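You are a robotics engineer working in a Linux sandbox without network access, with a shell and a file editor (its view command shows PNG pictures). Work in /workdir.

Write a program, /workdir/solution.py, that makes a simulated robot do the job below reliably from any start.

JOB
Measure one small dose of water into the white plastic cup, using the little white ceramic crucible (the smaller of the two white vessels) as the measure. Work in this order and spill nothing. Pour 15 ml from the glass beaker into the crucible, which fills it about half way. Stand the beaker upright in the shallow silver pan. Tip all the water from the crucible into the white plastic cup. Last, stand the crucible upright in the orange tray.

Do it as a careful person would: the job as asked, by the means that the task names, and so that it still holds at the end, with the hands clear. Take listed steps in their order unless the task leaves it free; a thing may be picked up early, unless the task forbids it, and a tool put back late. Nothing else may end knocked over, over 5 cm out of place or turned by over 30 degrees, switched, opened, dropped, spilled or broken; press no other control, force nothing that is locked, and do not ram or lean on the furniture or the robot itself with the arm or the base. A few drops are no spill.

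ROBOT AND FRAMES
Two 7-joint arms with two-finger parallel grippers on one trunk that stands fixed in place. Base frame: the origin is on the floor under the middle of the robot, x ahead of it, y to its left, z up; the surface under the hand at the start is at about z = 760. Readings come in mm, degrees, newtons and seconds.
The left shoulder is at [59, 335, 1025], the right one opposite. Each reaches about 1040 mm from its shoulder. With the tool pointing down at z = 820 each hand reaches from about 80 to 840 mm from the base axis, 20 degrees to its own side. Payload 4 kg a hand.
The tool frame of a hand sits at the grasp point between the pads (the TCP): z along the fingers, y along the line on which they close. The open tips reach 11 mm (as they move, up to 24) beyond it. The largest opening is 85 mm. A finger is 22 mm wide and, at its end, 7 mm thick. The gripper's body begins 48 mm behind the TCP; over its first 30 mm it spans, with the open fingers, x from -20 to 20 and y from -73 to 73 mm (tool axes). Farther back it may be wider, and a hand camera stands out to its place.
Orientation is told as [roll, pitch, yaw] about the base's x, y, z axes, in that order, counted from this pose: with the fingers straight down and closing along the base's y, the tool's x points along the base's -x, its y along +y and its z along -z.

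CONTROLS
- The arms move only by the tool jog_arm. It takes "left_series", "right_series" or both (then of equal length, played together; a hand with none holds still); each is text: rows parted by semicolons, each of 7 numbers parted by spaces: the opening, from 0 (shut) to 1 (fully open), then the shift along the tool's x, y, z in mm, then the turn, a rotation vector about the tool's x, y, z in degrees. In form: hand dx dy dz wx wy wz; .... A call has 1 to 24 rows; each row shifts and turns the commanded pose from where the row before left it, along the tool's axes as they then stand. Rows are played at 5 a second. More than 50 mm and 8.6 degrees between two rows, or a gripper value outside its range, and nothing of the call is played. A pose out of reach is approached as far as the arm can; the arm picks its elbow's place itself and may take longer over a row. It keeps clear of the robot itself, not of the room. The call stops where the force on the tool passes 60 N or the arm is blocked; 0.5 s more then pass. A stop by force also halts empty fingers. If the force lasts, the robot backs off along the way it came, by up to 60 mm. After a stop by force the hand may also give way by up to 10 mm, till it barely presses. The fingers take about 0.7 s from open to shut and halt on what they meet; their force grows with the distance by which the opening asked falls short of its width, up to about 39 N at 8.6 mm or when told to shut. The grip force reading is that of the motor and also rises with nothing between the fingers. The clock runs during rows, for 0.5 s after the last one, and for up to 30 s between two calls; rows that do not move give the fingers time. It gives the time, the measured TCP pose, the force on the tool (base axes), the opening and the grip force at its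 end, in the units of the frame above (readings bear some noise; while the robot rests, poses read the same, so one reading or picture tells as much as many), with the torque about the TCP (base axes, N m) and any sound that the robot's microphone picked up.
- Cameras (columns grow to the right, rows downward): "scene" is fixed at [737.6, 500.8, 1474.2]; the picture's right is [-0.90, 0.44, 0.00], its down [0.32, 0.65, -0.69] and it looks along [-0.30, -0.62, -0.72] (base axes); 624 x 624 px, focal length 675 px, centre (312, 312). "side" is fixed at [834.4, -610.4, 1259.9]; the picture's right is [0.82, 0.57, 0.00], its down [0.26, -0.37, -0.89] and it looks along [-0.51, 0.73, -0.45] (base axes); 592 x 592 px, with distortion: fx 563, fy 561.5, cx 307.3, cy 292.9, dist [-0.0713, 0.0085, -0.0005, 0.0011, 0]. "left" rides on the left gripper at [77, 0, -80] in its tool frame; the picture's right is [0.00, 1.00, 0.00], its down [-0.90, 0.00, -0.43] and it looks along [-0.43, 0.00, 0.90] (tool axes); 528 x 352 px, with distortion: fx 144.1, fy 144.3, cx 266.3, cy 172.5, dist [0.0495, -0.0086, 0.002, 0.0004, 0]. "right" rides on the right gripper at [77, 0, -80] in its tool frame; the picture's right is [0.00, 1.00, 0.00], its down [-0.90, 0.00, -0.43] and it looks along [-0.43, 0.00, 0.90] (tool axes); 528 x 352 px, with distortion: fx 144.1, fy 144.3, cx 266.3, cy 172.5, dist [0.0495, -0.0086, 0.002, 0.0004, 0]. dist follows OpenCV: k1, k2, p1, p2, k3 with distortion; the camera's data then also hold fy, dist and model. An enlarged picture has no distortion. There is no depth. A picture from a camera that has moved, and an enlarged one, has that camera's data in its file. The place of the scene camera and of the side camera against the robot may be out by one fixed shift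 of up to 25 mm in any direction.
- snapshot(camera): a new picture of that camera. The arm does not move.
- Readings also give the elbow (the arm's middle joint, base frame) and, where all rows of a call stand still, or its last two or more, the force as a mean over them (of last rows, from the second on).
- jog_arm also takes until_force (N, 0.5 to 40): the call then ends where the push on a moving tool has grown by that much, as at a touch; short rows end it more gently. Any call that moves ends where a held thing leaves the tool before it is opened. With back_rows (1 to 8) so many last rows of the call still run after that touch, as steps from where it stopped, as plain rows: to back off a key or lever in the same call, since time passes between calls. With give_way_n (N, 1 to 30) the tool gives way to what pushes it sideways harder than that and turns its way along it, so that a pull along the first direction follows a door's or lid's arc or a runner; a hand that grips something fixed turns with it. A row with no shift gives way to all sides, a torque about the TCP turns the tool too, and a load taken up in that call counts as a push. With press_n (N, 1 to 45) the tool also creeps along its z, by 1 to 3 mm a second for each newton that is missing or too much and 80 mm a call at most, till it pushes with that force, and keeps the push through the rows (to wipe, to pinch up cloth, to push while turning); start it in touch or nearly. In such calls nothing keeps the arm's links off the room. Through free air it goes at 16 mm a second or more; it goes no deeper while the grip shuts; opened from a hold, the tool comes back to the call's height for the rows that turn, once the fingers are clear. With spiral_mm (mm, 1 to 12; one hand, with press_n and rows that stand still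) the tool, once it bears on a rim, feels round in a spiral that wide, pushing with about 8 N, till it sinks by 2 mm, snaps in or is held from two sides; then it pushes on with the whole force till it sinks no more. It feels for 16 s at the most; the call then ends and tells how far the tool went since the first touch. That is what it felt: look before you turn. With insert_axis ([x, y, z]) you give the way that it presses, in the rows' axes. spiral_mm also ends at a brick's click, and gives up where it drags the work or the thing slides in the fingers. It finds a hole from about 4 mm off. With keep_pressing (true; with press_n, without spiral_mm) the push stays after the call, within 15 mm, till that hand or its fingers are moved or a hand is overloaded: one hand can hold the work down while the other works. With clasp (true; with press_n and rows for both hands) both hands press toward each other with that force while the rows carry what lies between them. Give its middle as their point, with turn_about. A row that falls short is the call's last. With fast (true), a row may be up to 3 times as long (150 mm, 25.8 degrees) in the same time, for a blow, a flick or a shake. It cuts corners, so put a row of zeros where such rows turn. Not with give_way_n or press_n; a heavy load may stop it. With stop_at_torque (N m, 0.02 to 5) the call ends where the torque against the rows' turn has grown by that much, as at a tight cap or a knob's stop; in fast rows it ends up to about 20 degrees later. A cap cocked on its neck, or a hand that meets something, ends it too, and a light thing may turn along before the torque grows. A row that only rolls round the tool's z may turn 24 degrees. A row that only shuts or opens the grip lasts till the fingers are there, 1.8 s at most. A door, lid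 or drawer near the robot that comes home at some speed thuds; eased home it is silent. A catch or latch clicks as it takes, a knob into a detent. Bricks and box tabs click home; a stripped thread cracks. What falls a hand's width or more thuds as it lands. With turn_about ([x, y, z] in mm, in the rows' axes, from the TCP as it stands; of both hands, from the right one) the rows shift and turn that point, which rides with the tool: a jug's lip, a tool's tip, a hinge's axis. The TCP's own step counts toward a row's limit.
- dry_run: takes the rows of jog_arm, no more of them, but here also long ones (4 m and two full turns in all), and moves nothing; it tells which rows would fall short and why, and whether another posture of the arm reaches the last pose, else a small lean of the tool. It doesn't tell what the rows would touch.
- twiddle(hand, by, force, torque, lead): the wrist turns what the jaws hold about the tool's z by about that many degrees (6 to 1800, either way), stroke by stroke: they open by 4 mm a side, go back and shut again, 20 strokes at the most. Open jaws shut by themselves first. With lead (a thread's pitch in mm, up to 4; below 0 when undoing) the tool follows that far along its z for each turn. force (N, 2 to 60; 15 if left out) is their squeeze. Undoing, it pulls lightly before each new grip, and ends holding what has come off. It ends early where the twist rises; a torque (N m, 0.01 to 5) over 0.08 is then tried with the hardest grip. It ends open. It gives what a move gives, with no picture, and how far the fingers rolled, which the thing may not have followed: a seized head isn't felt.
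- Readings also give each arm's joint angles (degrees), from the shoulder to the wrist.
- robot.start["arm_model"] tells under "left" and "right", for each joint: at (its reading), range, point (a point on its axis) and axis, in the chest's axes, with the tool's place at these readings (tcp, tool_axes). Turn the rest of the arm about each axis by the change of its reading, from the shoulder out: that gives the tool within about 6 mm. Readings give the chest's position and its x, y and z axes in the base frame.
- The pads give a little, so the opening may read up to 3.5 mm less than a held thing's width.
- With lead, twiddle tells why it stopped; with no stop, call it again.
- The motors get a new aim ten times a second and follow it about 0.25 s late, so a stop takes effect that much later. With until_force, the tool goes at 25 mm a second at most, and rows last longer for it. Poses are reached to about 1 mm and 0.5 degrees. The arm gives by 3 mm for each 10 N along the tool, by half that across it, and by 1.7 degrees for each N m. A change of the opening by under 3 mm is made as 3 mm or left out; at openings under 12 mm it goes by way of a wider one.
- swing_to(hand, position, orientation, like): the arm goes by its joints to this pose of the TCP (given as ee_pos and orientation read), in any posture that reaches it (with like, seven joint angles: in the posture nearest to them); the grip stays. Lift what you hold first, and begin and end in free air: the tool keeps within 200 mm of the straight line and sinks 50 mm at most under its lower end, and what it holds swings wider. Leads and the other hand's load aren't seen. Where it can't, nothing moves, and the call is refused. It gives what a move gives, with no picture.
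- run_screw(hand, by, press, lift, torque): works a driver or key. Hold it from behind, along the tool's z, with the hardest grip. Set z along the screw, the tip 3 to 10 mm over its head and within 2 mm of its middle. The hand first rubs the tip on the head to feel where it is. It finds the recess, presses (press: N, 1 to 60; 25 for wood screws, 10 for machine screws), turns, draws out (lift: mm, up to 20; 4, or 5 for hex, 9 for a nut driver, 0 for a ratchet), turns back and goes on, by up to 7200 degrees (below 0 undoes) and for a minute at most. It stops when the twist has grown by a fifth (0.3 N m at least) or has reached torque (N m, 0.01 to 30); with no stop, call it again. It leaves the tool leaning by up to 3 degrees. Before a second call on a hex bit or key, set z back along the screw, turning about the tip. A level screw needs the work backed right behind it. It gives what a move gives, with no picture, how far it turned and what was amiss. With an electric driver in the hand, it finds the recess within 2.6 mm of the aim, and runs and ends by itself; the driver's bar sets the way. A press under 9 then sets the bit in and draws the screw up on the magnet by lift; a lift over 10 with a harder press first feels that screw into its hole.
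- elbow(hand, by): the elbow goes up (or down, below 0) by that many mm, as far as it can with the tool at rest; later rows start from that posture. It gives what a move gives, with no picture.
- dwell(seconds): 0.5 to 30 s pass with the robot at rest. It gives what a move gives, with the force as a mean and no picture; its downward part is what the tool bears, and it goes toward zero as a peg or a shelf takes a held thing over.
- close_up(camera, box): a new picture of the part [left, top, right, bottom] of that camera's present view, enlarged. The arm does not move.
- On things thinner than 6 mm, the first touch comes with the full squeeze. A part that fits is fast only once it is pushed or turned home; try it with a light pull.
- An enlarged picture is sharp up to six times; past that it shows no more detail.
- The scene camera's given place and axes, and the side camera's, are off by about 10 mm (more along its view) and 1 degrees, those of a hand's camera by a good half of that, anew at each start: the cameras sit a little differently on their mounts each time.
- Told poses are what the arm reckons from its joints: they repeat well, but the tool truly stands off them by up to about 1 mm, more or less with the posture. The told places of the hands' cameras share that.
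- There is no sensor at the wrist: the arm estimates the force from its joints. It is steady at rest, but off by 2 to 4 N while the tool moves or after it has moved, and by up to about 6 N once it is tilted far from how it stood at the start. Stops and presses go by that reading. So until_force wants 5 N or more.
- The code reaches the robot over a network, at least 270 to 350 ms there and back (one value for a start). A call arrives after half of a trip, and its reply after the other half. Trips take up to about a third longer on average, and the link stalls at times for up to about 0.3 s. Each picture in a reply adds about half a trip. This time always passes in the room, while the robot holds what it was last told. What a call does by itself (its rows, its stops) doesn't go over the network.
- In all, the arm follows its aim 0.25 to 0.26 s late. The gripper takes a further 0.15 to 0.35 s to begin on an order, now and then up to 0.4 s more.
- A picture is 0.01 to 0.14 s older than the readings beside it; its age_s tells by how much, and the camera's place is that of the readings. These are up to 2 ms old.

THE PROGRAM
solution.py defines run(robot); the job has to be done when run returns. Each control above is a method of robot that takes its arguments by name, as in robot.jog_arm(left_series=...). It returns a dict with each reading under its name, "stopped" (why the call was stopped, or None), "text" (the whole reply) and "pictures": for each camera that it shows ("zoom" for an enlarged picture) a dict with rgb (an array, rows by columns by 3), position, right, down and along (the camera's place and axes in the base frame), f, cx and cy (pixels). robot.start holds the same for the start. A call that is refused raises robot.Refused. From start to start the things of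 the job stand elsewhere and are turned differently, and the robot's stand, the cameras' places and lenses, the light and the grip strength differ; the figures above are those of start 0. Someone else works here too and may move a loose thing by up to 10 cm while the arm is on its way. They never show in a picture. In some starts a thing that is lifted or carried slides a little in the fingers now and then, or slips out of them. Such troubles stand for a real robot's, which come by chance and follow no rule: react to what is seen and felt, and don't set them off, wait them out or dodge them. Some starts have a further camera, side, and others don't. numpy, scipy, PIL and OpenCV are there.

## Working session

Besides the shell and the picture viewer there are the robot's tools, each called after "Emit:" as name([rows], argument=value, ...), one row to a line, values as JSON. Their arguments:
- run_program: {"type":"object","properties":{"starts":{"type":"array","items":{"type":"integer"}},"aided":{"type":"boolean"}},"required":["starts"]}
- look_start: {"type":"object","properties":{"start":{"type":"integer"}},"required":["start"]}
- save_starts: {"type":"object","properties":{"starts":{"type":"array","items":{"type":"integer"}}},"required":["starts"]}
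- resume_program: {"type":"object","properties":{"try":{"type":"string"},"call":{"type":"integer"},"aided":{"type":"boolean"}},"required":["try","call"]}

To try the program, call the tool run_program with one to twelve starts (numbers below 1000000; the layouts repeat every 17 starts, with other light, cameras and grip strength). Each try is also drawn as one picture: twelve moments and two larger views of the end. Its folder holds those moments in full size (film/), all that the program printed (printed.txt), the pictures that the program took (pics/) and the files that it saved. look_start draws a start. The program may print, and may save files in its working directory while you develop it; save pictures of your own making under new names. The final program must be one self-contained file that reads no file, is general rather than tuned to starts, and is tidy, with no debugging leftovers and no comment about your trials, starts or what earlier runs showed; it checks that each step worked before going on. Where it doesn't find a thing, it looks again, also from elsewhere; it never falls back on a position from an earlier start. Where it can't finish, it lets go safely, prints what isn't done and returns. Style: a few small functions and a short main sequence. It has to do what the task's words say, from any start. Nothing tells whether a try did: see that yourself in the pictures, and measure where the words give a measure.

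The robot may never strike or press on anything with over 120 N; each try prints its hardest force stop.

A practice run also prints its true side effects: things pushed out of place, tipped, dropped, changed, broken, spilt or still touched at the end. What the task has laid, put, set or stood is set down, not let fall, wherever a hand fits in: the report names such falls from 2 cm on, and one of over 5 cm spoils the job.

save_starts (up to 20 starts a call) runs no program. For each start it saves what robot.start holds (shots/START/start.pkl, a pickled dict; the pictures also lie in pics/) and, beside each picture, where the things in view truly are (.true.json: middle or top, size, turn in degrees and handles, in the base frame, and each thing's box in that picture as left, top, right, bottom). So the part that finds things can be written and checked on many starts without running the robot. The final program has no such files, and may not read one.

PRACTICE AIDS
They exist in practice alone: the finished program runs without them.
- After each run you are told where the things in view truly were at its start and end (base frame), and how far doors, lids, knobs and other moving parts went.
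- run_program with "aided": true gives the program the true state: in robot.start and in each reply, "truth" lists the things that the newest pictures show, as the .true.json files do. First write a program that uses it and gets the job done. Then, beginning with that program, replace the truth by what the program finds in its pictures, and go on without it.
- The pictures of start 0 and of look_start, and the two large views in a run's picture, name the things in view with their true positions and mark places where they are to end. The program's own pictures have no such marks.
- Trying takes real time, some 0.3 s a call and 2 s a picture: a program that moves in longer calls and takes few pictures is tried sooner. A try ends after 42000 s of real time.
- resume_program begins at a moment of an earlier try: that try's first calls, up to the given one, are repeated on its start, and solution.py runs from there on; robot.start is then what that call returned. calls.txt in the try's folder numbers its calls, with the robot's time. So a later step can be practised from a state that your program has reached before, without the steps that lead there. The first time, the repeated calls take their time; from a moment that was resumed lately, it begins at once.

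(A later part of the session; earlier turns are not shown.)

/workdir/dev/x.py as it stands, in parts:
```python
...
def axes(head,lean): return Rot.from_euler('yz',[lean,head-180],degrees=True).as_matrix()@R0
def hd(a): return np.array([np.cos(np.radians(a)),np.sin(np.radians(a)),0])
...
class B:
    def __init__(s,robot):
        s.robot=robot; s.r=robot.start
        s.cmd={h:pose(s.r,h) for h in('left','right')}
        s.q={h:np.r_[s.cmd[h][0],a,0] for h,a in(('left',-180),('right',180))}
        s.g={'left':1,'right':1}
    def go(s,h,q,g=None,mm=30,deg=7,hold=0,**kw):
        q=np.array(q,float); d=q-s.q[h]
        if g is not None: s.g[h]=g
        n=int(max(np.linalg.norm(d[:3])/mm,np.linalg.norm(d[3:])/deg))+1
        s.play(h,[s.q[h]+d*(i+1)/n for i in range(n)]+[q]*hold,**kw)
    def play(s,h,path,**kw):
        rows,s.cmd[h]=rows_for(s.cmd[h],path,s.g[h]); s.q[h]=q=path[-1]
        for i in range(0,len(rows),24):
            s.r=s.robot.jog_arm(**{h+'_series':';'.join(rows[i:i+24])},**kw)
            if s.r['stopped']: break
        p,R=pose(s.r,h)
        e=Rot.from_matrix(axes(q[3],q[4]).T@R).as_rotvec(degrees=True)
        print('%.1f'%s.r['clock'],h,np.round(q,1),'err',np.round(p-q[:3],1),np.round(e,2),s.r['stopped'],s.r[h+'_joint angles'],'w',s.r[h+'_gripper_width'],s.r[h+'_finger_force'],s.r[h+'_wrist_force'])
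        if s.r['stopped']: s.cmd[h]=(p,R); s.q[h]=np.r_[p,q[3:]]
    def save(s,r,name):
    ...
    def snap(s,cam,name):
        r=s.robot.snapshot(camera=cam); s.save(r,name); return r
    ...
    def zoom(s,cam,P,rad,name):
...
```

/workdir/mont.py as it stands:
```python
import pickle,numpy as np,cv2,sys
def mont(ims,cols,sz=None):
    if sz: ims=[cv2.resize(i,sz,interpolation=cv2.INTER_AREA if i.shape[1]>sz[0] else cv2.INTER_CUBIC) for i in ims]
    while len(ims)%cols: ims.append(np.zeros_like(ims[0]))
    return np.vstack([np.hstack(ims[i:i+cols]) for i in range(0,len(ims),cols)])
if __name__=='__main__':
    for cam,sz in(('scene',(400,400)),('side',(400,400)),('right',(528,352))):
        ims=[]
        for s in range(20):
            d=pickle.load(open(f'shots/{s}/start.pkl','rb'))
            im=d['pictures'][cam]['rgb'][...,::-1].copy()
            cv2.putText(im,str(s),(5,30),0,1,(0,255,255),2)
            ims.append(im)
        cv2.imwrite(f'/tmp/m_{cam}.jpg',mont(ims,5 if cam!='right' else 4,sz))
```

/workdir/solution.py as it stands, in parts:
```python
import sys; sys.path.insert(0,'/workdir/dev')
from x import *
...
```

```bash
cd /workdir; head -22 runs/003_start0/printed.txt | cut -c1-330; cat > dev/show.py <<'E'
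import pickle,cv2,numpy as np,sys,glob
sys.path.insert(0,'/workdir')
from mont import mont
def get(f):
    if f.endswith('.png') or f.endswith('.jpg'): return cv2.imread(f)
    r=pickle.load(open(f if f.endswith('.pkl') else f+'.pkl','rb')); return list(r['pictures'].values())[0]['rgb'][...,::-1].copy()
def show(files,cols=3,out='/tmp/a.png',sz=(528,354)):
    ims=[]
    for f in files:
        p=get(f) if isinstance(f,str) else f
        k=min(sz[0]/p.shape[1],sz[1]/p.shape[0])
        p=cv2.resize(p,None,fx=k,fy=k,interpolation=cv2.INTER_AREA)[:sz[1],:sz[0]]
        q=np.zeros((sz[1],sz[0],3),np.uint8); q[:p.shape[0],:p.shape[1]]=p
        if isinstance(f,str): cv2.putText(q,f.split('/')[-1],(3,14),0,.5,(0,255,255),1)
        ims.append(q)
    cv2.imwrite(out,mont(ims,cols))
if __name__=='__main__':
    d=sys.argv[1]; show([d+'/'+n for n in sys.argv[3:]],int(sys.argv[2]))
E
python3 dev/show.py runs/003_start0 3 room1 room2 pre held held_s p50w p54 p58 p61 pour_s after top
```

```text
6.8 right [ 400. -150. 1050.    0.    0.] err [-0.4 -0.2 -0.5] [-0.1 -0.1 -0.1] None [17.9, 11.6, -12.2, 93.1, 2.6, 75.6, -30.4] w 85.1 0.0 [-0.5, -1.0, 0.2]
12.5 right [ 520. -150. 1050.    0.   90.] err [ 0.5  0.8 -0.2] [-0.   -0.19 -0.06] None [16.3, 48.2, -48.1, 144.9, 131.5, 117.2, -159.5] w 85.1 0.0 [0.1, -1.4, -3.4]
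16.1 right [520.   0. 950.   0.  90.] err [ 0.   0.5 -0.6] [ 0.2  0.  -0. ] None [44.6, 60.9, -28.9, 120.8, 123.5, 110.3, -165.2] w 85.1 0.0 [0.3, -3.0, -2.1]
20.3 right [450. -50. 950.   0.   0.] err [-0.5  1.5 -0.2] [ 0.2  0.2 -0.3] None [-1.4, 47.0, -71.2, 86.6, 45.0, 78.5, -72.8] w 85.1 0.1 [1.1, -1.0, -0.5]
27.7 right [431. -39. 938. 190.  30.] err [ 0.2  0.8 -0.3] [-0.05  0.   -0.26] None [6.6, 71.0, -85.1, 58.4, 45.0, 111.8, 118.7] w 85.1 0.0 [0.2, -1.9, 0.1]
28.9 right [470.4 -32.1 897.3 190.   30. ] err [ 0.5  1.2 -1.2] [ 0.    0.2  -0.17] None [10.2, 72.5, -74.4, 49.1, 43.7, 110.2, 129.1] w 85.1 0.0 [-0.6, -0.4, 0.4]
31.6 right [431. -39. 828. 190.  30.] err [ 0.2  0.8 -0.6] [ 0.    0.   -0.17] None [5.7, 75.3, -72.9, 65.2, 44.3, 97.9, 123.3] w 85.1 0.1 [-0.4, -1.6, -0.2]
34.8 right [431. -39. 828. 190.  30.] err [ 0.4  0.7 -0.3] [ 0.    0.   -0.17] None [5.7, 75.3, -72.9, 65.2, 44.3, 97.9, 123.3] w 69.9 38.9 [-0.2, -1.4, -0.5]
37.2 right [431. -39. 898. 190.  30.] err [ 0.   0.8 -0.2] [-0.   -0.1  -0.17] None [6.3, 70.2, -75.8, 61.7, 40.9, 104.4, 122.6] w 69.9 38.5 [0.0, -1.6, -3.6]
43.5 right [468.  20. 898.  90.  30.] err [0.  0.9 0.3] [-0.05  0.   -0.09] None [-10.0, 47.9, -60.5, 99.7, 27.3, 35.5, 36.8] w 69.9 38.7 [0.6, -1.6, -3.2]
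53.0 right [468.   13.2 834.5  90.  -20. ] err [ 0.1  0.8 -0.7] [-0.13 -0.3  -0.09] None [67.0, 57.6, 42.4, 68.1, -19.0, 77.0, 59.8] w 69.9 38.9 [1.6, -1.4, -3.2]
55.4 right [468.   13.2 834.5  90.  -20. ] err [ 0.1  0.8 -0.5] [-0.13 -0.2  -0.09] None [67.0, 57.5, 42.3, 68.2, -19.0, 77.0, 59.8] w 69.9 38.3 [1.5, -1.4, -3.0]
[('lab beaker', [469.0, -1.0, 821.0], 50)]
58.3 right [468.   13.5 835.3  90.  -21. ] err [ 0.1  0.5 -0.3] [-0.04  0.2  -0.09] None [69.6, 59.9, 49.5, 67.5, -24.4, 79.4, 63.4] w 69.9 38.2 [0.7, 0.1, -3.2]
[('lab beaker', [469.0, -1.0, 822.0], 51)]
60.8 right [468.   13.7 836.1  90.  -22. ] err [ 0.1  0.7 -0.1] [-0.04  0.2  -0.09] None [69.7, 60.5, 49.6, 66.4, -23.9, 80.6, 62.8] w 69.9 38.4 [0.9, 0.2, -3.2]
[('lab beaker', [469.0, -1.0, 823.0], 52)]
63.3 right [468.   14.  836.9  90.  -23. ] err [ 0.2  1.1 -0.2] [-0.04  0.1  -0.09] None [68.7, 60.2, 46.9, 65.2, -21.1, 81.1, 60.8] w 69.9 38.3 [0.8, -0.2, -3.3]
[('lab beaker', [469.0, -1.0, 824.0], 53)]
65.7 right [468.   14.2 837.7  90.  -24. ] err [ 0.2  0.9 -1. ] [-0.04  1.1  -0.09] None [68.7, 60.2, 46.9, 65.2, -21.1, 81.1, 60.8] w 69.9 38.9 [0.7, -0.1, -3.2]
[('lab beaker', [469.0, -1.0, 824.0], 53)]
68.1 right [468.   14.5 838.5  90.  -25. ] err [ 0.2  0.6 -1.8] [-0.04  2.1  -0.09] None [68.7, 60.2, 46.9, 65.2, -21.1, 81.1, 60.8] w 69.9 39.0 [0.8, 0.1, -3.3]
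```

View /tmp/a.png

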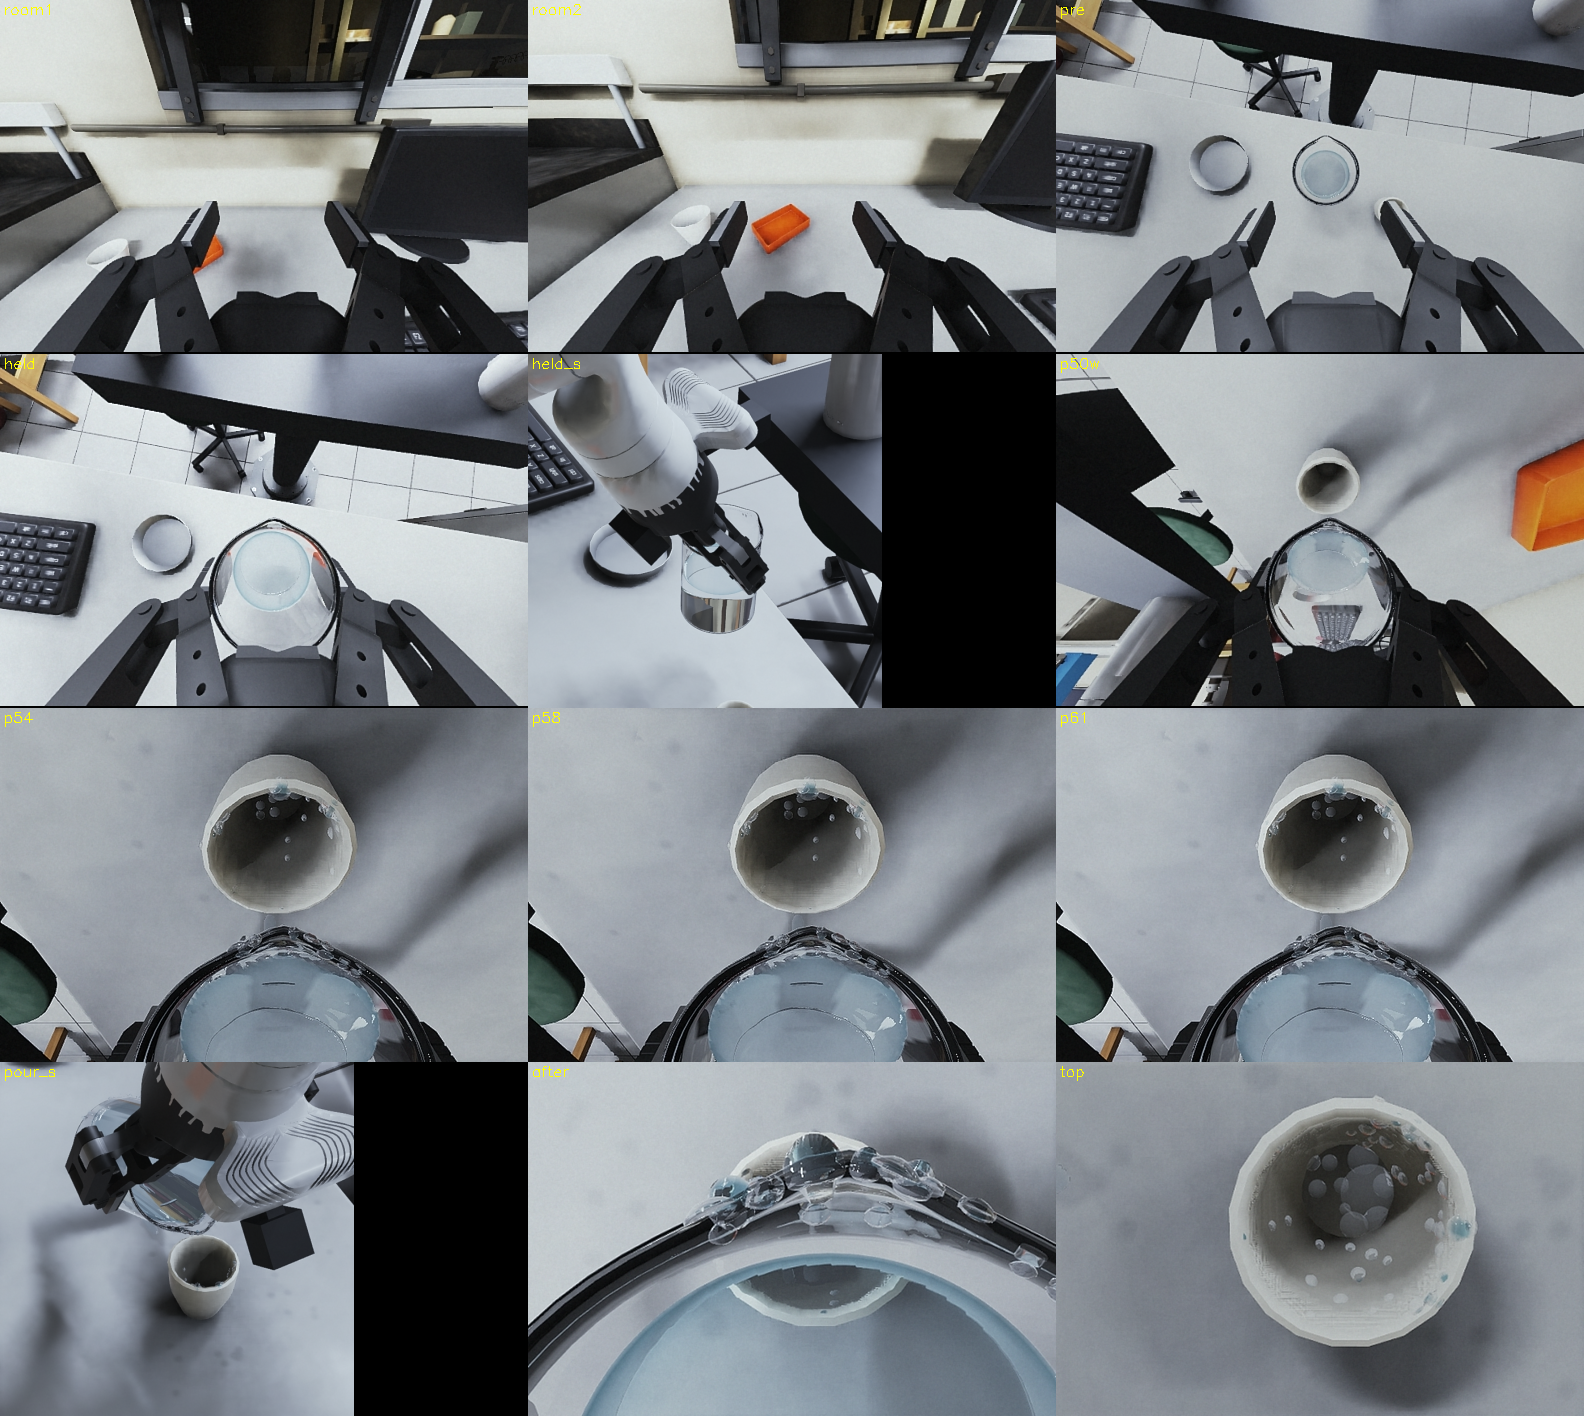

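```bash
cd /workdir; python3 - <<'E'
import pickle
for n in ('p50','p51','p53','p54','p55'):
    r=pickle.load(open(f'runs/003_start0/{n}.pkl','rb'))['state']
    print(n,[l for l in r['text'].split('\n') if not l.startswith(('left','chest'))])
E
python3 dev/show.py runs/003_start0 2 p50 p51 p52 p53; cat runs/003_start0/calls.txt | sed -n 12,24p
```

```text
p50 ['clock: 55.4', 'right_ee_pos: [468.1, 14.0, 834.0]', 'right_orientation: [0.1, -20.2, -89.9]', 'right_wrist_force: [1.5, -1.4, -3.0]', 'right_mean force: [1.47, -1.47, -3.03]', 'right_moment: [0.17, 0.3, 0.01]', 'right_gripper_width: 69.9', 'right_finger_force: 38.3', 'right_joint angles: [67.0, 57.5, 42.3, 68.2, -19.0, 77.0, 59.8]', 'right_elbow: [206.2, -4.1, 1247.1]', "right joints allow a turn about the tool's z of: [130.0, 0.0]"]
p51 ['clock: 58.3', 'right_ee_pos: [468.1, 14.0, 835.0]', 'right_orientation: [0.0, -20.8, -89.9]', 'right_wrist_force: [0.7, 0.1, -3.2]', 'right_mean force: [0.58, -0.15, -3.1]', 'right_moment: [0.01, 0.12, -0.12]', 'right_gripper_width: 69.9', 'right_finger_force: 38.2', 'right_joint angles: [69.6, 59.9, 49.5, 67.5, -24.4, 79.4, 63.4]', 'right_elbow: [195.0, 11.0, 1232.0]', "right joints allow a turn about the tool's z of: [70.0, 0.0]"]
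p53 ['clock: 63.3', 'right_ee_pos: [468.2, 15.1, 836.7]', 'right_orientation: [0.0, -22.9, -89.9]', 'right_wrist_force: [0.8, -0.2, -3.3]', 'right_mean force: [0.77, 0.0, -3.3]', 'right_moment: [0.0, 0.15, 0.02]', 'right_gripper_width: 69.9', 'right_finger_force: 38.3', 'right_joint angles: [68.7, 60.2, 46.9, 65.2, -21.1, 81.1, 60.8]', 'right_elbow: [200.0, 9.9, 1230.2]', "right joints allow a turn about the tool's z of: [0.0, 0.0]"]
p54 ['clock: 65.7', 'right_ee_pos: [468.2, 15.1, 836.7]', 'right_orientation: [0.0, -22.9, -89.9]', 'right_wrist_force: [0.7, -0.1, -3.2]', 'right_mean force: [0.77, -0.04, -3.15]', 'right_moment: [-0.01, 0.13, 0.02]', 'right_gripper_width: 69.9', 'right_finger_force: 38.9', 'right_joint angles: [68.7, 60.2, 46.9, 65.2, -21.1, 81.1, 60.8]', 'right_elbow: [200.0, 9.9, 1230.2]', "right joints allow a turn about the tool's z of: [0.0, 0.0]"]
p55 ['clock: 68.1', 'right_ee_pos: [468.2, 15.1, 836.7]', 'right_orientation: [0.0, -22.9, -89.9]', 'right_wrist_force: [0.8, 0.1, -3.3]', 'right_mean force: [0.8, 0.02, -3.17]', 'right_moment: [-0.04, 0.14, 0.02]', 'right_gripper_width: 69.9', 'right_finger_force: 39.0', 'right_joint angles: [68.7, 60.2, 46.9, 65.2, -21.1, 81.1, 60.8]', 'right_elbow: [200.0, 9.9, 1230.2]', "right joints allow a turn about the tool's z of: [0.0, 0.0]"]
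12 31.6 s jog_arm
13 31.9 s snapshot
14 34.8 s jog_arm
15 37.2 s jog_arm
16 37.7 s snapshot
17 38.3 s close_up
18 43.5 s jog_arm
19 49.3 s jog_arm
20 53.0 s jog_arm
21 53.4 s snapshot
22 55.4 s jog_arm
23 55.8 s close_up
24 58.3 s jog_arm
```

View /tmp/a.png

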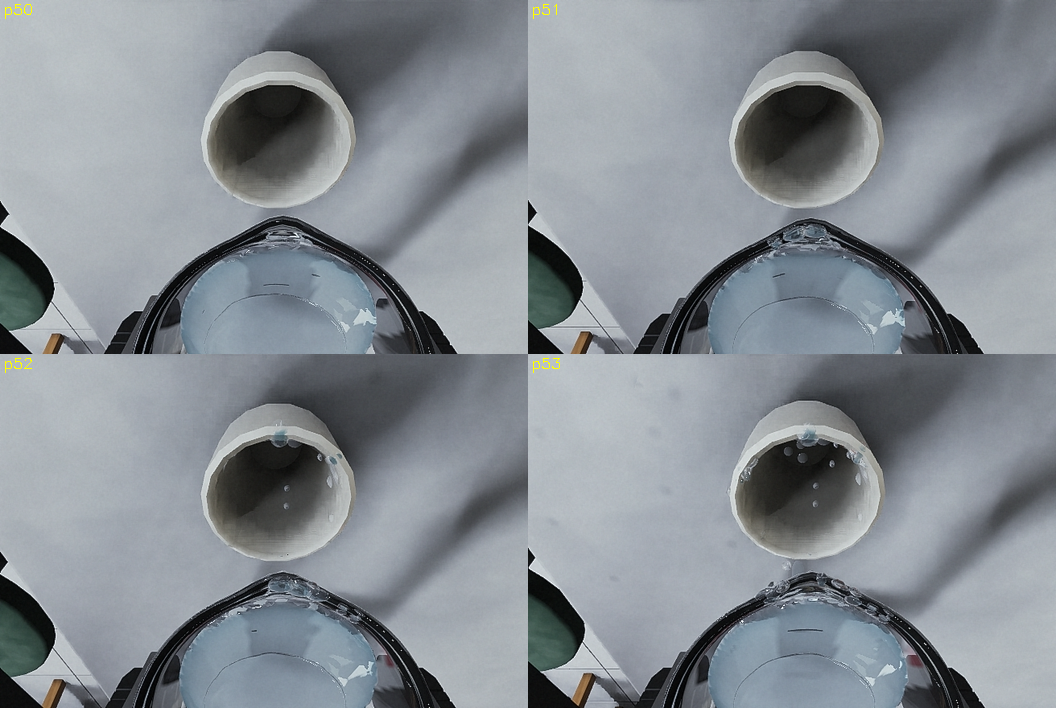

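View /workdir/runs/003_start0/film.png

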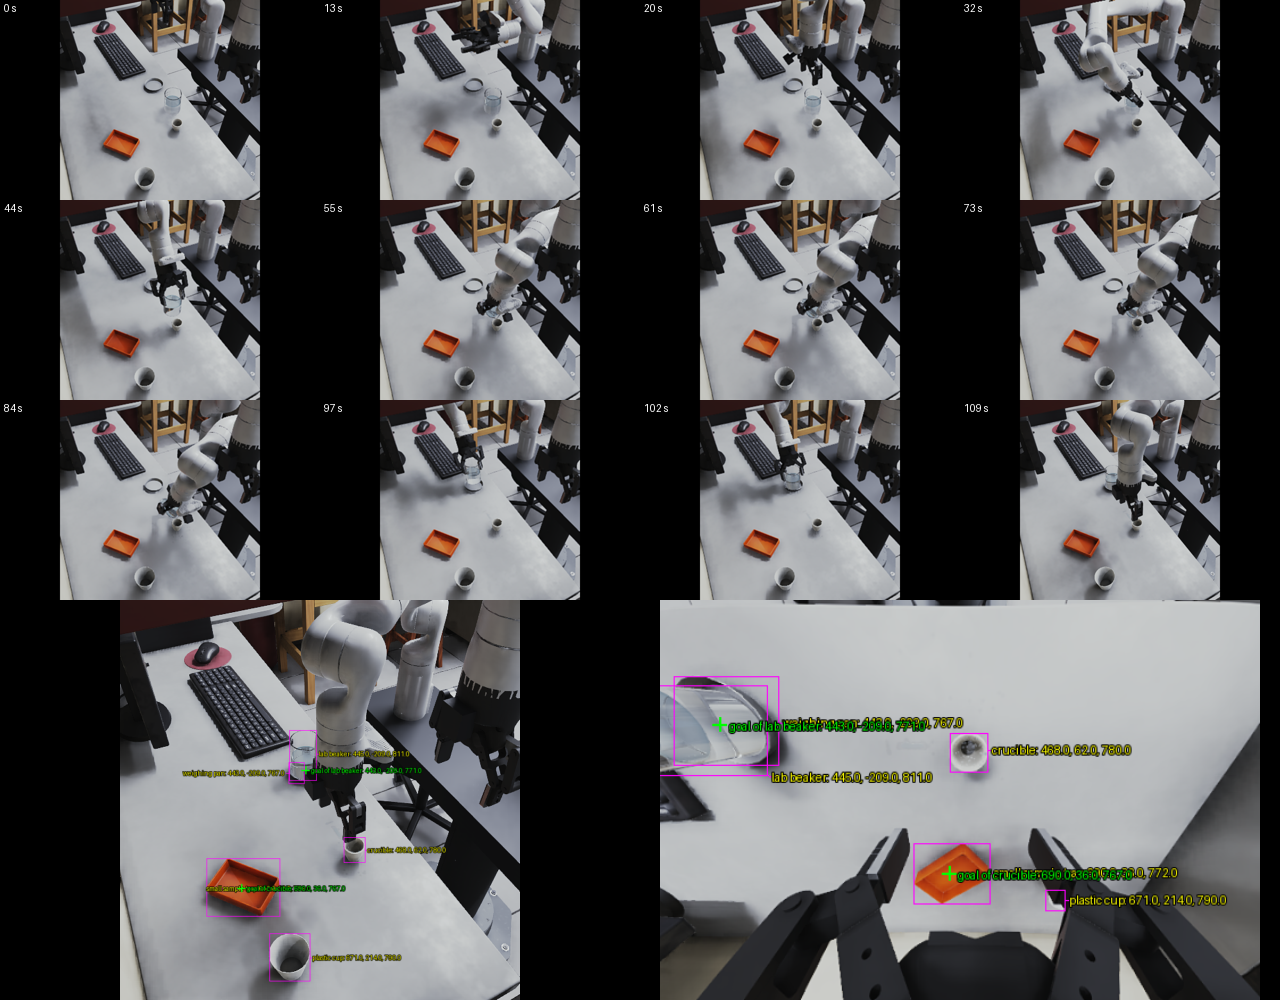

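```bash
cd /workdir; python3 - <<'E'
s=open('dev/x.py').read()
s=s.replace("if s.r['stopped']: s.cmd[h]=(p,R); s.q[h]=np.r_[p,q[3:]]","if s.r['stopped'] or np.linalg.norm(p-q[:3])>3 or np.linalg.norm(e)>1.2: print('SHORT',s.r['text'].split('\\n')[-1]); s.cmd[h]=(p,R); s.q[h]=np.r_[p,q[3:]]")
s=s.replace("s.g={'left':1,'right':1}","s.g={h:(1 if s.r[h+'_finger_force']<10 else 0) for h in s.q}")
open('dev/x.py','w').write(s)
E
cat > solution.py <<'E'
import sys; sys.path.insert(0,'/workdir/dev')
from x import *
def run(robot):
    b=B(robot)
    T={t['name']:t for t in robot.start['truth']}
    bk=np.array(T['lab beaker']['centre']); cr=np.array(T['crucible']['centre']); pan=np.array(T['weighing pan']['centre'])
    sp=T['lab beaker']['yaw']+180
    h='right'
    b.go('left',[430,260,1000,90,0])
    b.go('left',[431,110,880,90,-40]); b.zoom('left',bk,60,'lvl0')
    b.go('left',[468,200,860,90,-45])
    A=30
    G=np.array([bk[0],bk[1],828]); zt=axes(sp,A)[:,2]
    b.go(h,[*(G+[0,0,110]),sp,A])
    b.go(h,[*(G-zt*80),sp,A])
    b.go(h,[*G,sp,A],mm=15)
    b.go(h,[*G,sp,A],g=0,hold=6)
    b.go(h,[*(G+[0,0,70]),sp,A],mm=10)
    head=0; d=hd(head)
    def at(t,up):
        u=np.sin(np.radians(t))*d+np.cos(np.radians(t))*Z; s=np.cos(np.radians(t))*d-np.sin(np.radians(t))*Z
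        lip=np.array([cr[0],cr[1],800+up])-9*d
        return np.r_[lip-27*u-39*s,head,A-t]
    b.go(h,at(0,125),mm=12,deg=5)
    b.play(h,[at(t,125-(125-24)*min(1,t/48)) for t in np.arange(2,48.1,2)])
    b.snap('left','lw')
    for t in np.arange(50,57.1,1.):
        b.play(h,[at(t,24)])
        b.zoom('left',[cr[0]-10,cr[1],810],45,'s%d'%t)
        b.zoom('left',[cr[0]-10,cr[1],810],45,'t%d'%t)
        robot.dwell(seconds=2)
        r=b.zoom(h,[cr[0],cr[1],805],35,'p%d'%t)
    b.play(h,[at(t,125-(125-24)*min(1,t/48)) for t in np.arange(55,-.1,-1)])
    b.go(h,[pan[0],pan[1],900,head,A],mm=12,deg=5)
    b.go(h,[pan[0],pan[1],840,head,A],mm=12,deg=5)
    b.go(h,[pan[0],pan[1],820,head,A],mm=1.5,until_force=6)
    b.go(h,b.q[h],g=1,hold=5)
    b.go(h,b.q[h]-np.r_[axes(head,A)[:,2]*90,0,0])
    b.go(h,[cr[0]-77,cr[1],900,0,0]); b.zoom(h,[cr[0],cr[1],800],30,'top'); b.zoom(h,[cr[0],cr[1],800],100,'topw')
    b.go(h,[400,-300,1000,0,0])
    b.go('left',[442,200,960,90,-40]);b.go('left',[442,-59,960,90,-40]);b.go('left',[442,-59,880,90,-40]); b.zoom('left',[442,-208,807],60,'lvl1')
E
```

```text
(no output)
```

Emit:
run_program(starts=[0], aided=true)

```text
start 0: the program crashed; ended at 17 s after 7 calls; force stops 0; side effects: none; picture: runs/004_start0/film.png
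truly, at the start (base frame, mm): lab beaker middle [431.0, -39.0, 807.0], turned 10.0 degrees; crucible middle [468.0, 62.0, 780.0], turned -9.0 degrees; weighing pan middle [442.0, -208.0, 768.0], turned -159.0 degrees; plastic cup middle [671.0, 214.0, 790.0], turned 135.0 degrees; small sample tray middle [690.0, 36.0, 772.0], turned -50.0 degrees; bench cloth middle [363.0, 618.0, 901.0], its own corners [[250.0, 707.0, 901.0], [271.0, 511.0, 901.0], [469.0, 532.0, 901.0], [447.0, 728.0, 901.0]], 100% lying open
truly, at the end (base frame, mm): lab beaker middle [431.0, -39.0, 807.0], turned 10.0 degrees; crucible middle [468.0, 62.0, 780.0], turned -9.0 degrees; weighing pan middle [442.0, -208.0, 768.0], turned -159.0 degrees; plastic cup middle [671.0, 214.0, 790.0], turned 135.0 degrees; small sample tray middle [690.0, 36.0, 772.0], turned -50.0 degrees; bench cloth middle [363.0, 618.0, 901.0], its own corners [[250.0, 707.0, 901.0], [271.0, 511.0, 901.0], [469.0, 532.0, 901.0], [447.0, 728.0, 901.0]], 100% lying open
9.5 left [ 430.  260. 1000.   90.    0.] err [ 0.   0.1 -1.1] [0.  0.  0.1] None [12.5, 12.2, 2.5, 101.8, -0.6, 66.1, -99.7] w 85.1 0.0 [-0.1, -0.3, -0.1]
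11.8 left [431. 110. 880.  90. -40.] err [-0.3  1.  -0.4] [-0.06 -0.   -0.08] None [-9.8, 31.8, -17.4, 119.0, -53.1, 39.7, -50.3] w 85.1 0.2 [0.1, 0.1, 0.6]
14.1 left [468. 200. 860.  90. -45.] err [-0.8  0.4 -0.7] [ 0.14 -0.3   0.14] None [-22.2, 40.1, -13.8, 111.6, -48.3, 50.9, -40.4] w 85.1 0.1 [0.0, -0.4, 1.7]
16.4 right [431. -39. 938. 190.  30.] err [-15.9 -96.6 135.5] [ -2.28 -21.67   6.86] stopped in row 4 (right hand): the arm was blocked; the commanded pose is now the measured one [1.0, 22.9, -38.5, 78.4, 9.3, 90.3, 144.2] w 85.1 0.1 [1.2, -1.6, -0.3]
SHORT stopped in row 4 (right hand): the arm was blocked; the commanded pose is now the measured one
Traceback (most recent call last):
  File "solution.py", line 15, in run
    b.go(h,[*(G-zt*80),sp,A])
    ~~~~^^^^^^^^^^^^^^^^^^^^^
  File "/workdir/dev/x.py", line 25, in go
    s.play(h,[s.q[h]+d*(i+1)/n for i in range(n)]+[q]*hold,**kw)
    ~~~~~~^^^^^^^^^^^^^^^^^^^^^^^^^^^^^^^^^^^^^^^^^^^^^^^^^^^^^^
  File "/workdir/dev/x.py", line 29, in play
    s.r=s.robot.jog_arm(**{h+'_series':';'.join(rows[i:i+24])},**kw)
        ~~~~~~~~~~~~~~~^^^^^^^^^^^^^^^^^^^^^^^^^^^^^^^^^^^^^^^^^^^^^
Refused: row 1 steps farther than a row can; nothing moved
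```

```bash
cd /workdir; d=$(ls -d runs/* | tail -1); python3 dev/show.py $d 4 s52 s53 s54 s55 t53 t54 t55 s57 p53 p54 p55 p57 lvl0 lvl1 top topw
```

```text
Traceback (most recent call last):
  File "/workdir/dev/show.py", line 18, in <module>
    d=sys.argv[1]; show([d+'/'+n for n in sys.argv[3:]],int(sys.argv[2]))
                   ~~~~^^^^^^^^^^^^^^^^^^^^^^^^^^^^^^^^^^^^^^^^^^^^^^^^^^
  File "/workdir/dev/show.py", line 10, in show
    p=get(f) if isinstance(f,str) else f
      ~~~^^^
  File "/workdir/dev/show.py", line 6, in get
    r=pickle.load(open(f if f.endswith('.pkl') else f+'.pkl','rb')); return list(r['pictures'].values())[0]['rgb'][...,::-1].copy()
                  ~~~~^^^^^^^^^^^^^^^^^^^^^^^^^^^^^^^^^^^^^^^^^^^^
FileNotFoundError: [Errno 2] No such file or directory: 'runs/004_start0/s52.pkl'
```

View /tmp/a.png

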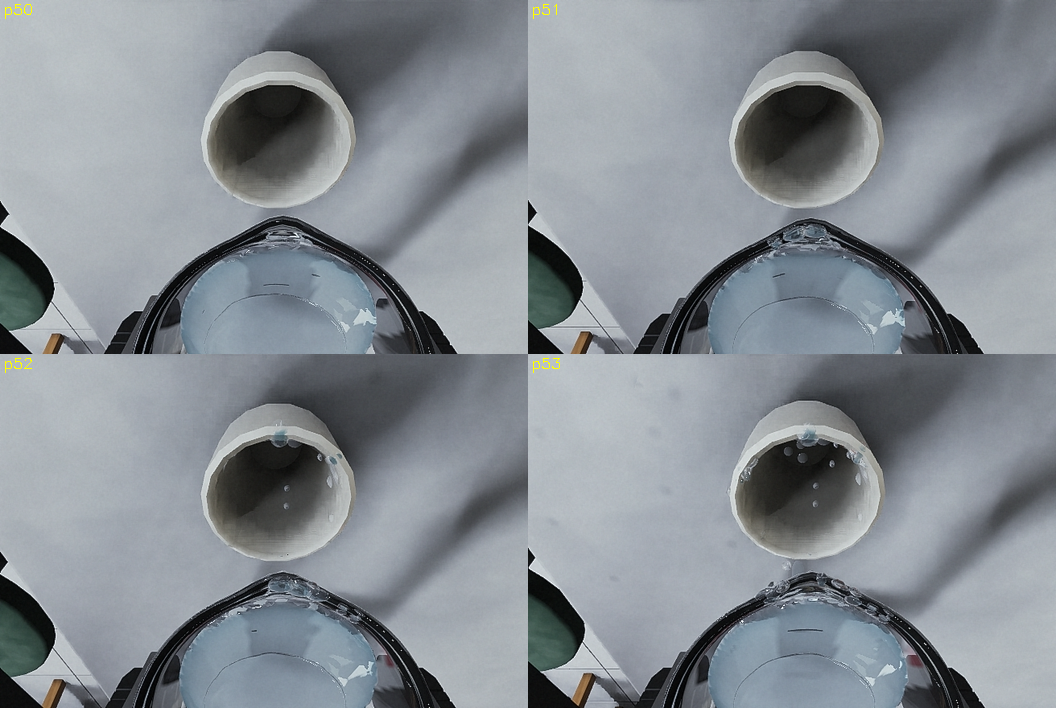

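```bash
cd /workdir; cat > dev/room.py <<'E'
import pickle,cv2,numpy as np,sys
sys.path.insert(0,'/workdir/dev')
from show import show
ims=[]
for s,c in((6,'side'),(12,'side'),(17,'scene'),(0,'scene'),(6,'scene'),(12,'scene')):
    im=pickle.load(open(f'shots/{s}/start.pkl','rb'))['pictures'][c]['rgb'][...,::-1].copy()
    q=np.zeros((624,624,3),np.uint8); q[:im.shape[0],:im.shape[1]]=im; ims.append(q)
show(ims,3,sz=(624,624))
E
python3 dev/room.py; cat runs/004_start0/calls.txt
```

```text
1 5.6 s jog_arm
2 9.5 s jog_arm
3 11.8 s jog_arm
4 12.2 s close_up
5 14.1 s jog_arm
6 16.4 s jog_arm
```

View /tmp/a.png

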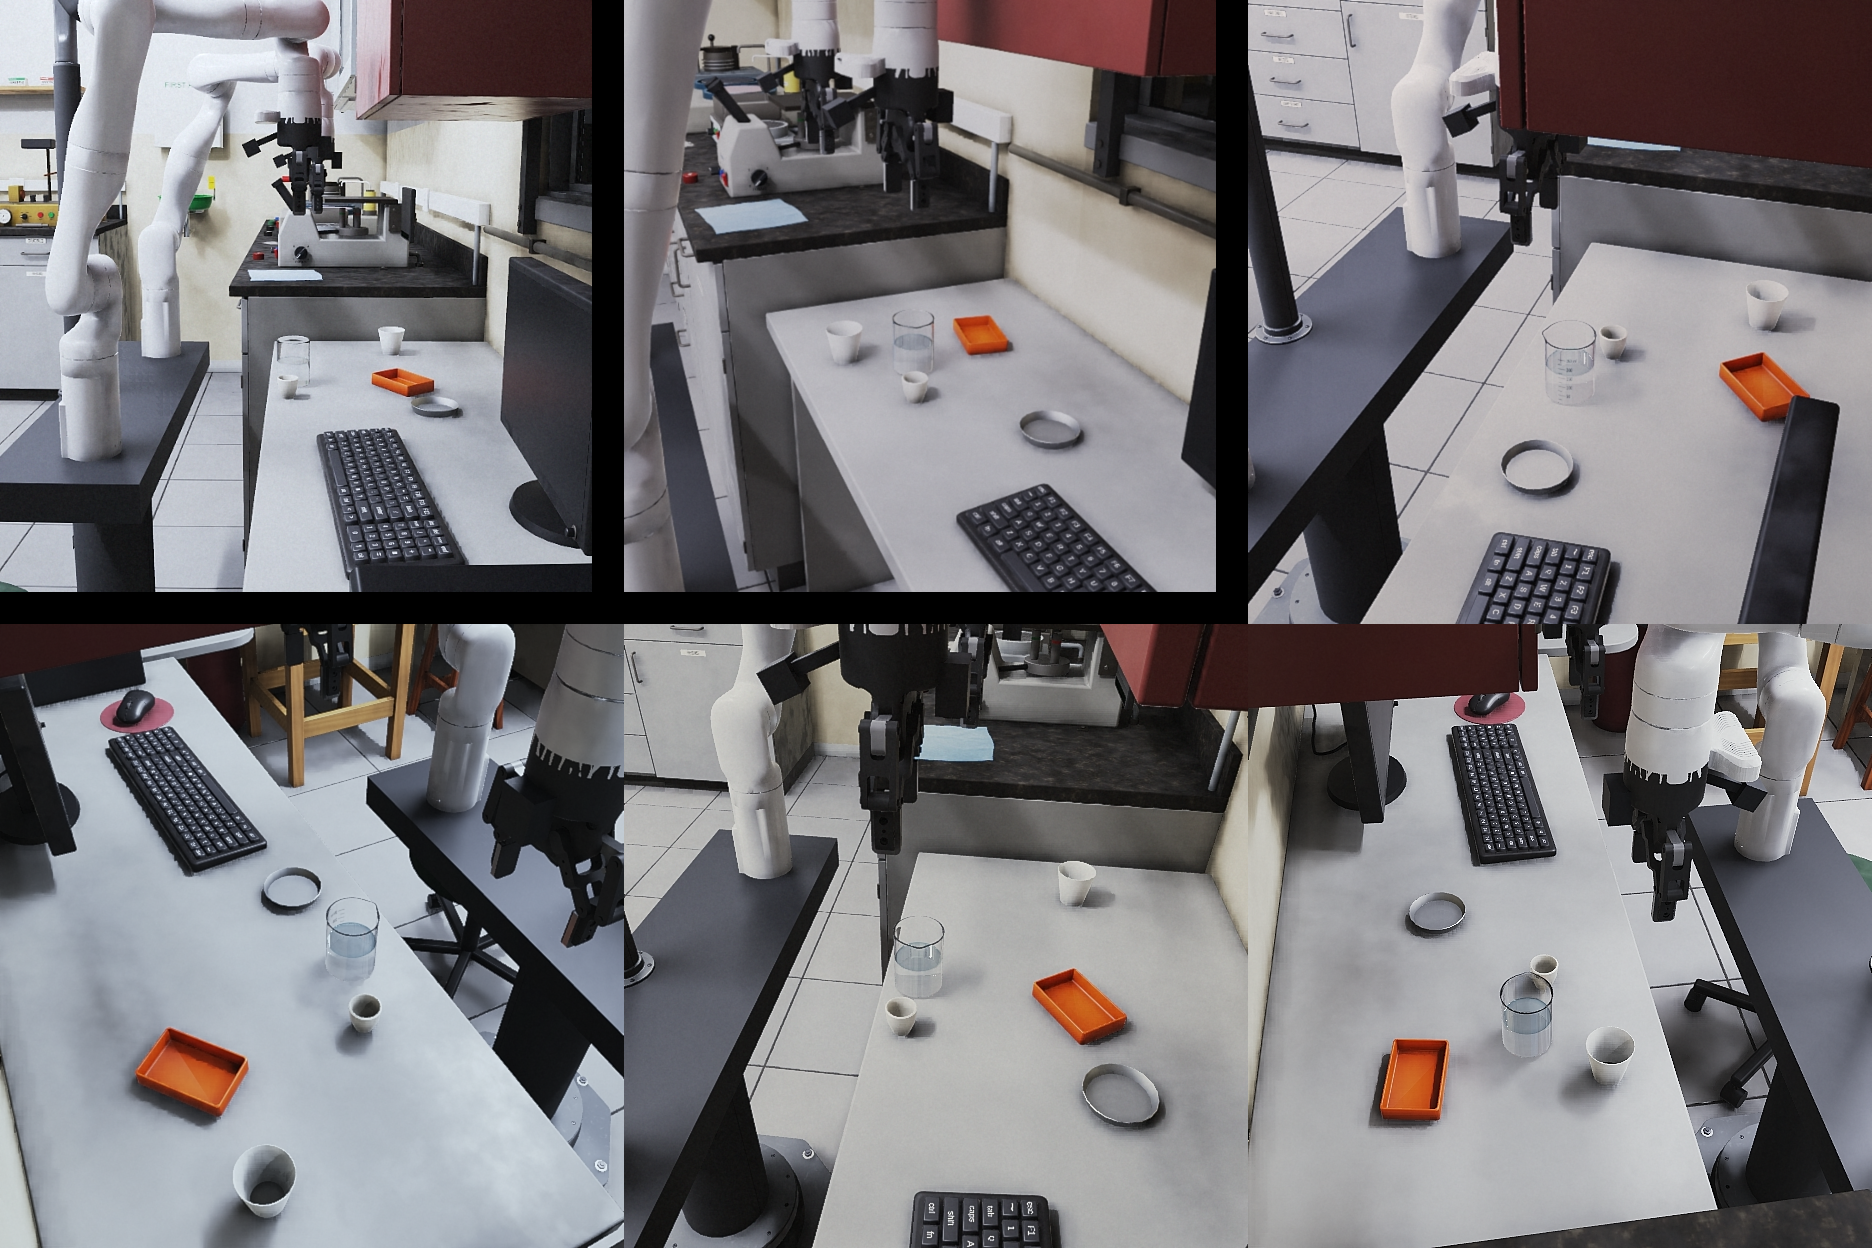

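```bash
cd /workdir; cat > dev/tri.py <<'E'
import pickle,cv2,numpy as np
def ray(c,u,v):
    K=np.array([[c['f'],0,c['cx']],[0,c.get('fy',c['f']),c['cy']],[0,0,1]])
    x,y=cv2.undistortPoints(np.array([[[u,v]]],float),K,np.array(c.get('dist',np.zeros(5))))[0,0]
    d=c['along']+x*c['right']+y*c['down']; return c['position'],d/np.linalg.norm(d)
def tri(*rays):
    A=sum(np.eye(3)-np.outer(d,d) for p,d in rays); b=sum((np.eye(3)-np.outer(d,d))@p for p,d in rays)
    X=np.linalg.solve(A,b); return X.round(),[round(np.linalg.norm(np.cross(X-p,d))) for p,d in rays]
def onz(r,z,k=2): p,d=r; return (p+d*(z-p[k])/d[k]).round()
P=lambda s,c: pickle.load(open(f'shots/{s}/start.pkl','rb'))['pictures'][c]
if __name__=='__main__':
    X,e=tri(ray(P(6,'side'),388,95),ray(P(6,'scene'),516,79)); print('cab FR',X,e)
    print('cab FL',onz(ray(P(6,'side'),359,118),X[2]),onz(ray(P(6,'side'),359,118),X[0],0))
    print('12 FL',onz(ray(P(12,'scene'),289,66),X[2]),'FR',onz(ray(P(12,'side'),519,76),X[2]))
    print('17 FR',onz(ray(P(17,'scene'),255,130),X[2]))
    print('table corners 6',onz(ray(P(6,'scene'),294,229),760),onz(ray(P(6,'scene'),585,250),760))
    print('bench 6',onz(ray(P(6,'side'),229,287),900),onz(ray(P(6,'side'),480,288),900))
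    print('table corners 17',onz(ray(P(17,'scene'),343,242),760))
    print('monitor 0',tri(ray(P(0,'scene'),72,226),ray(P(17,'scene'),560,398)))
    r1=pickle.load(open('runs/003_start0/room1.pkl','rb'))['pictures']['right'];r2=pickle.load(open('runs/003_start0/room2.pkl','rb'))['pictures']['right']
    print('monitor top',tri(ray(r1,385,125),ray(r2,497,65)),'low',tri(ray(r1,352,226),ray(r2,425,195)))
    print('wall',onz(ray(r1,270,208),760),'pipe',tri(ray(r1,221,128),ray(r2,273,90)),'sill',tri(ray(r1,193,123),ray(r2,246,82)))
    print('beam',tri(ray(P(6,'side'),209,342),ray(P(6,'scene'),213,214)))
    import json
    for s in range(17):
        c=P(s,'right'); g=cv2.cvtColor(c['rgb'],cv2.COLOR_RGB2HSV); m=(((g[...,0]>160)|(g[...,0]<3))&(g[...,1]>70)&(g[...,2]>70)); m[:,150:]=0; m[:100]=0
        v,u=np.nonzero(m); i=u.argmax(); print(s,'pad edge',onz(ray(c,u[i],v[i]),760))
E
python3 dev/tri.py
```

```text
cab FR [ 527. -480. 1291.] [3, 3]
cab FL [ 547.  185. 1291.] [ 527.  -55. 1280.]
12 FL [ 516.   56. 1291.] FR [ 604. -352. 1291.]
17 FR [ 494. -428. 1291.]
table corners 6 [327. 354. 760.] [856. 338. 760.]
bench 6 [248. 248. 900.] [842. 224. 900.]
table corners 17 [345. 394. 760.]
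monitor 0 (array([ 728., -210.,  947.]), [9, 9])
monitor top (array([ 763., -398., 1081.]), [1, 1]) low (array([ 746., -386.,  818.]), [3, 3])
wall [ 885. -165.  760.] pipe (array([ 886.,  -16., 1057.]), [1, 1]) sill (array([ 865.,   52., 1072.]), [1, 1])
beam (array([161., 444., 725.]), [17, 17])
0 pad edge [ 518. -775.  760.]
1 pad edge [ 523. -796.  760.]
2 pad edge [ 576. -795.  760.]
3 pad edge [ 562. -782.  760.]
4 pad edge [ 519. -778.  760.]
5 pad edge [ 579. -837.  760.]
6 pad edge [ 534. -800.  760.]
7 pad edge [ 536. -832.  760.]
8 pad edge [ 510. -779.  760.]
9 pad edge [ 576. -829.  760.]
10 pad edge [ 526. -805.  760.]
11 pad edge [ 523. -773.  760.]
12 pad edge [ 529. -783.  760.]
13 pad edge [ 522. -801.  760.]
14 pad edge [ 514. -778.  760.]
15 pad edge [ 563. -844.  760.]
16 pad edge [ 517. -787.  760.]
```

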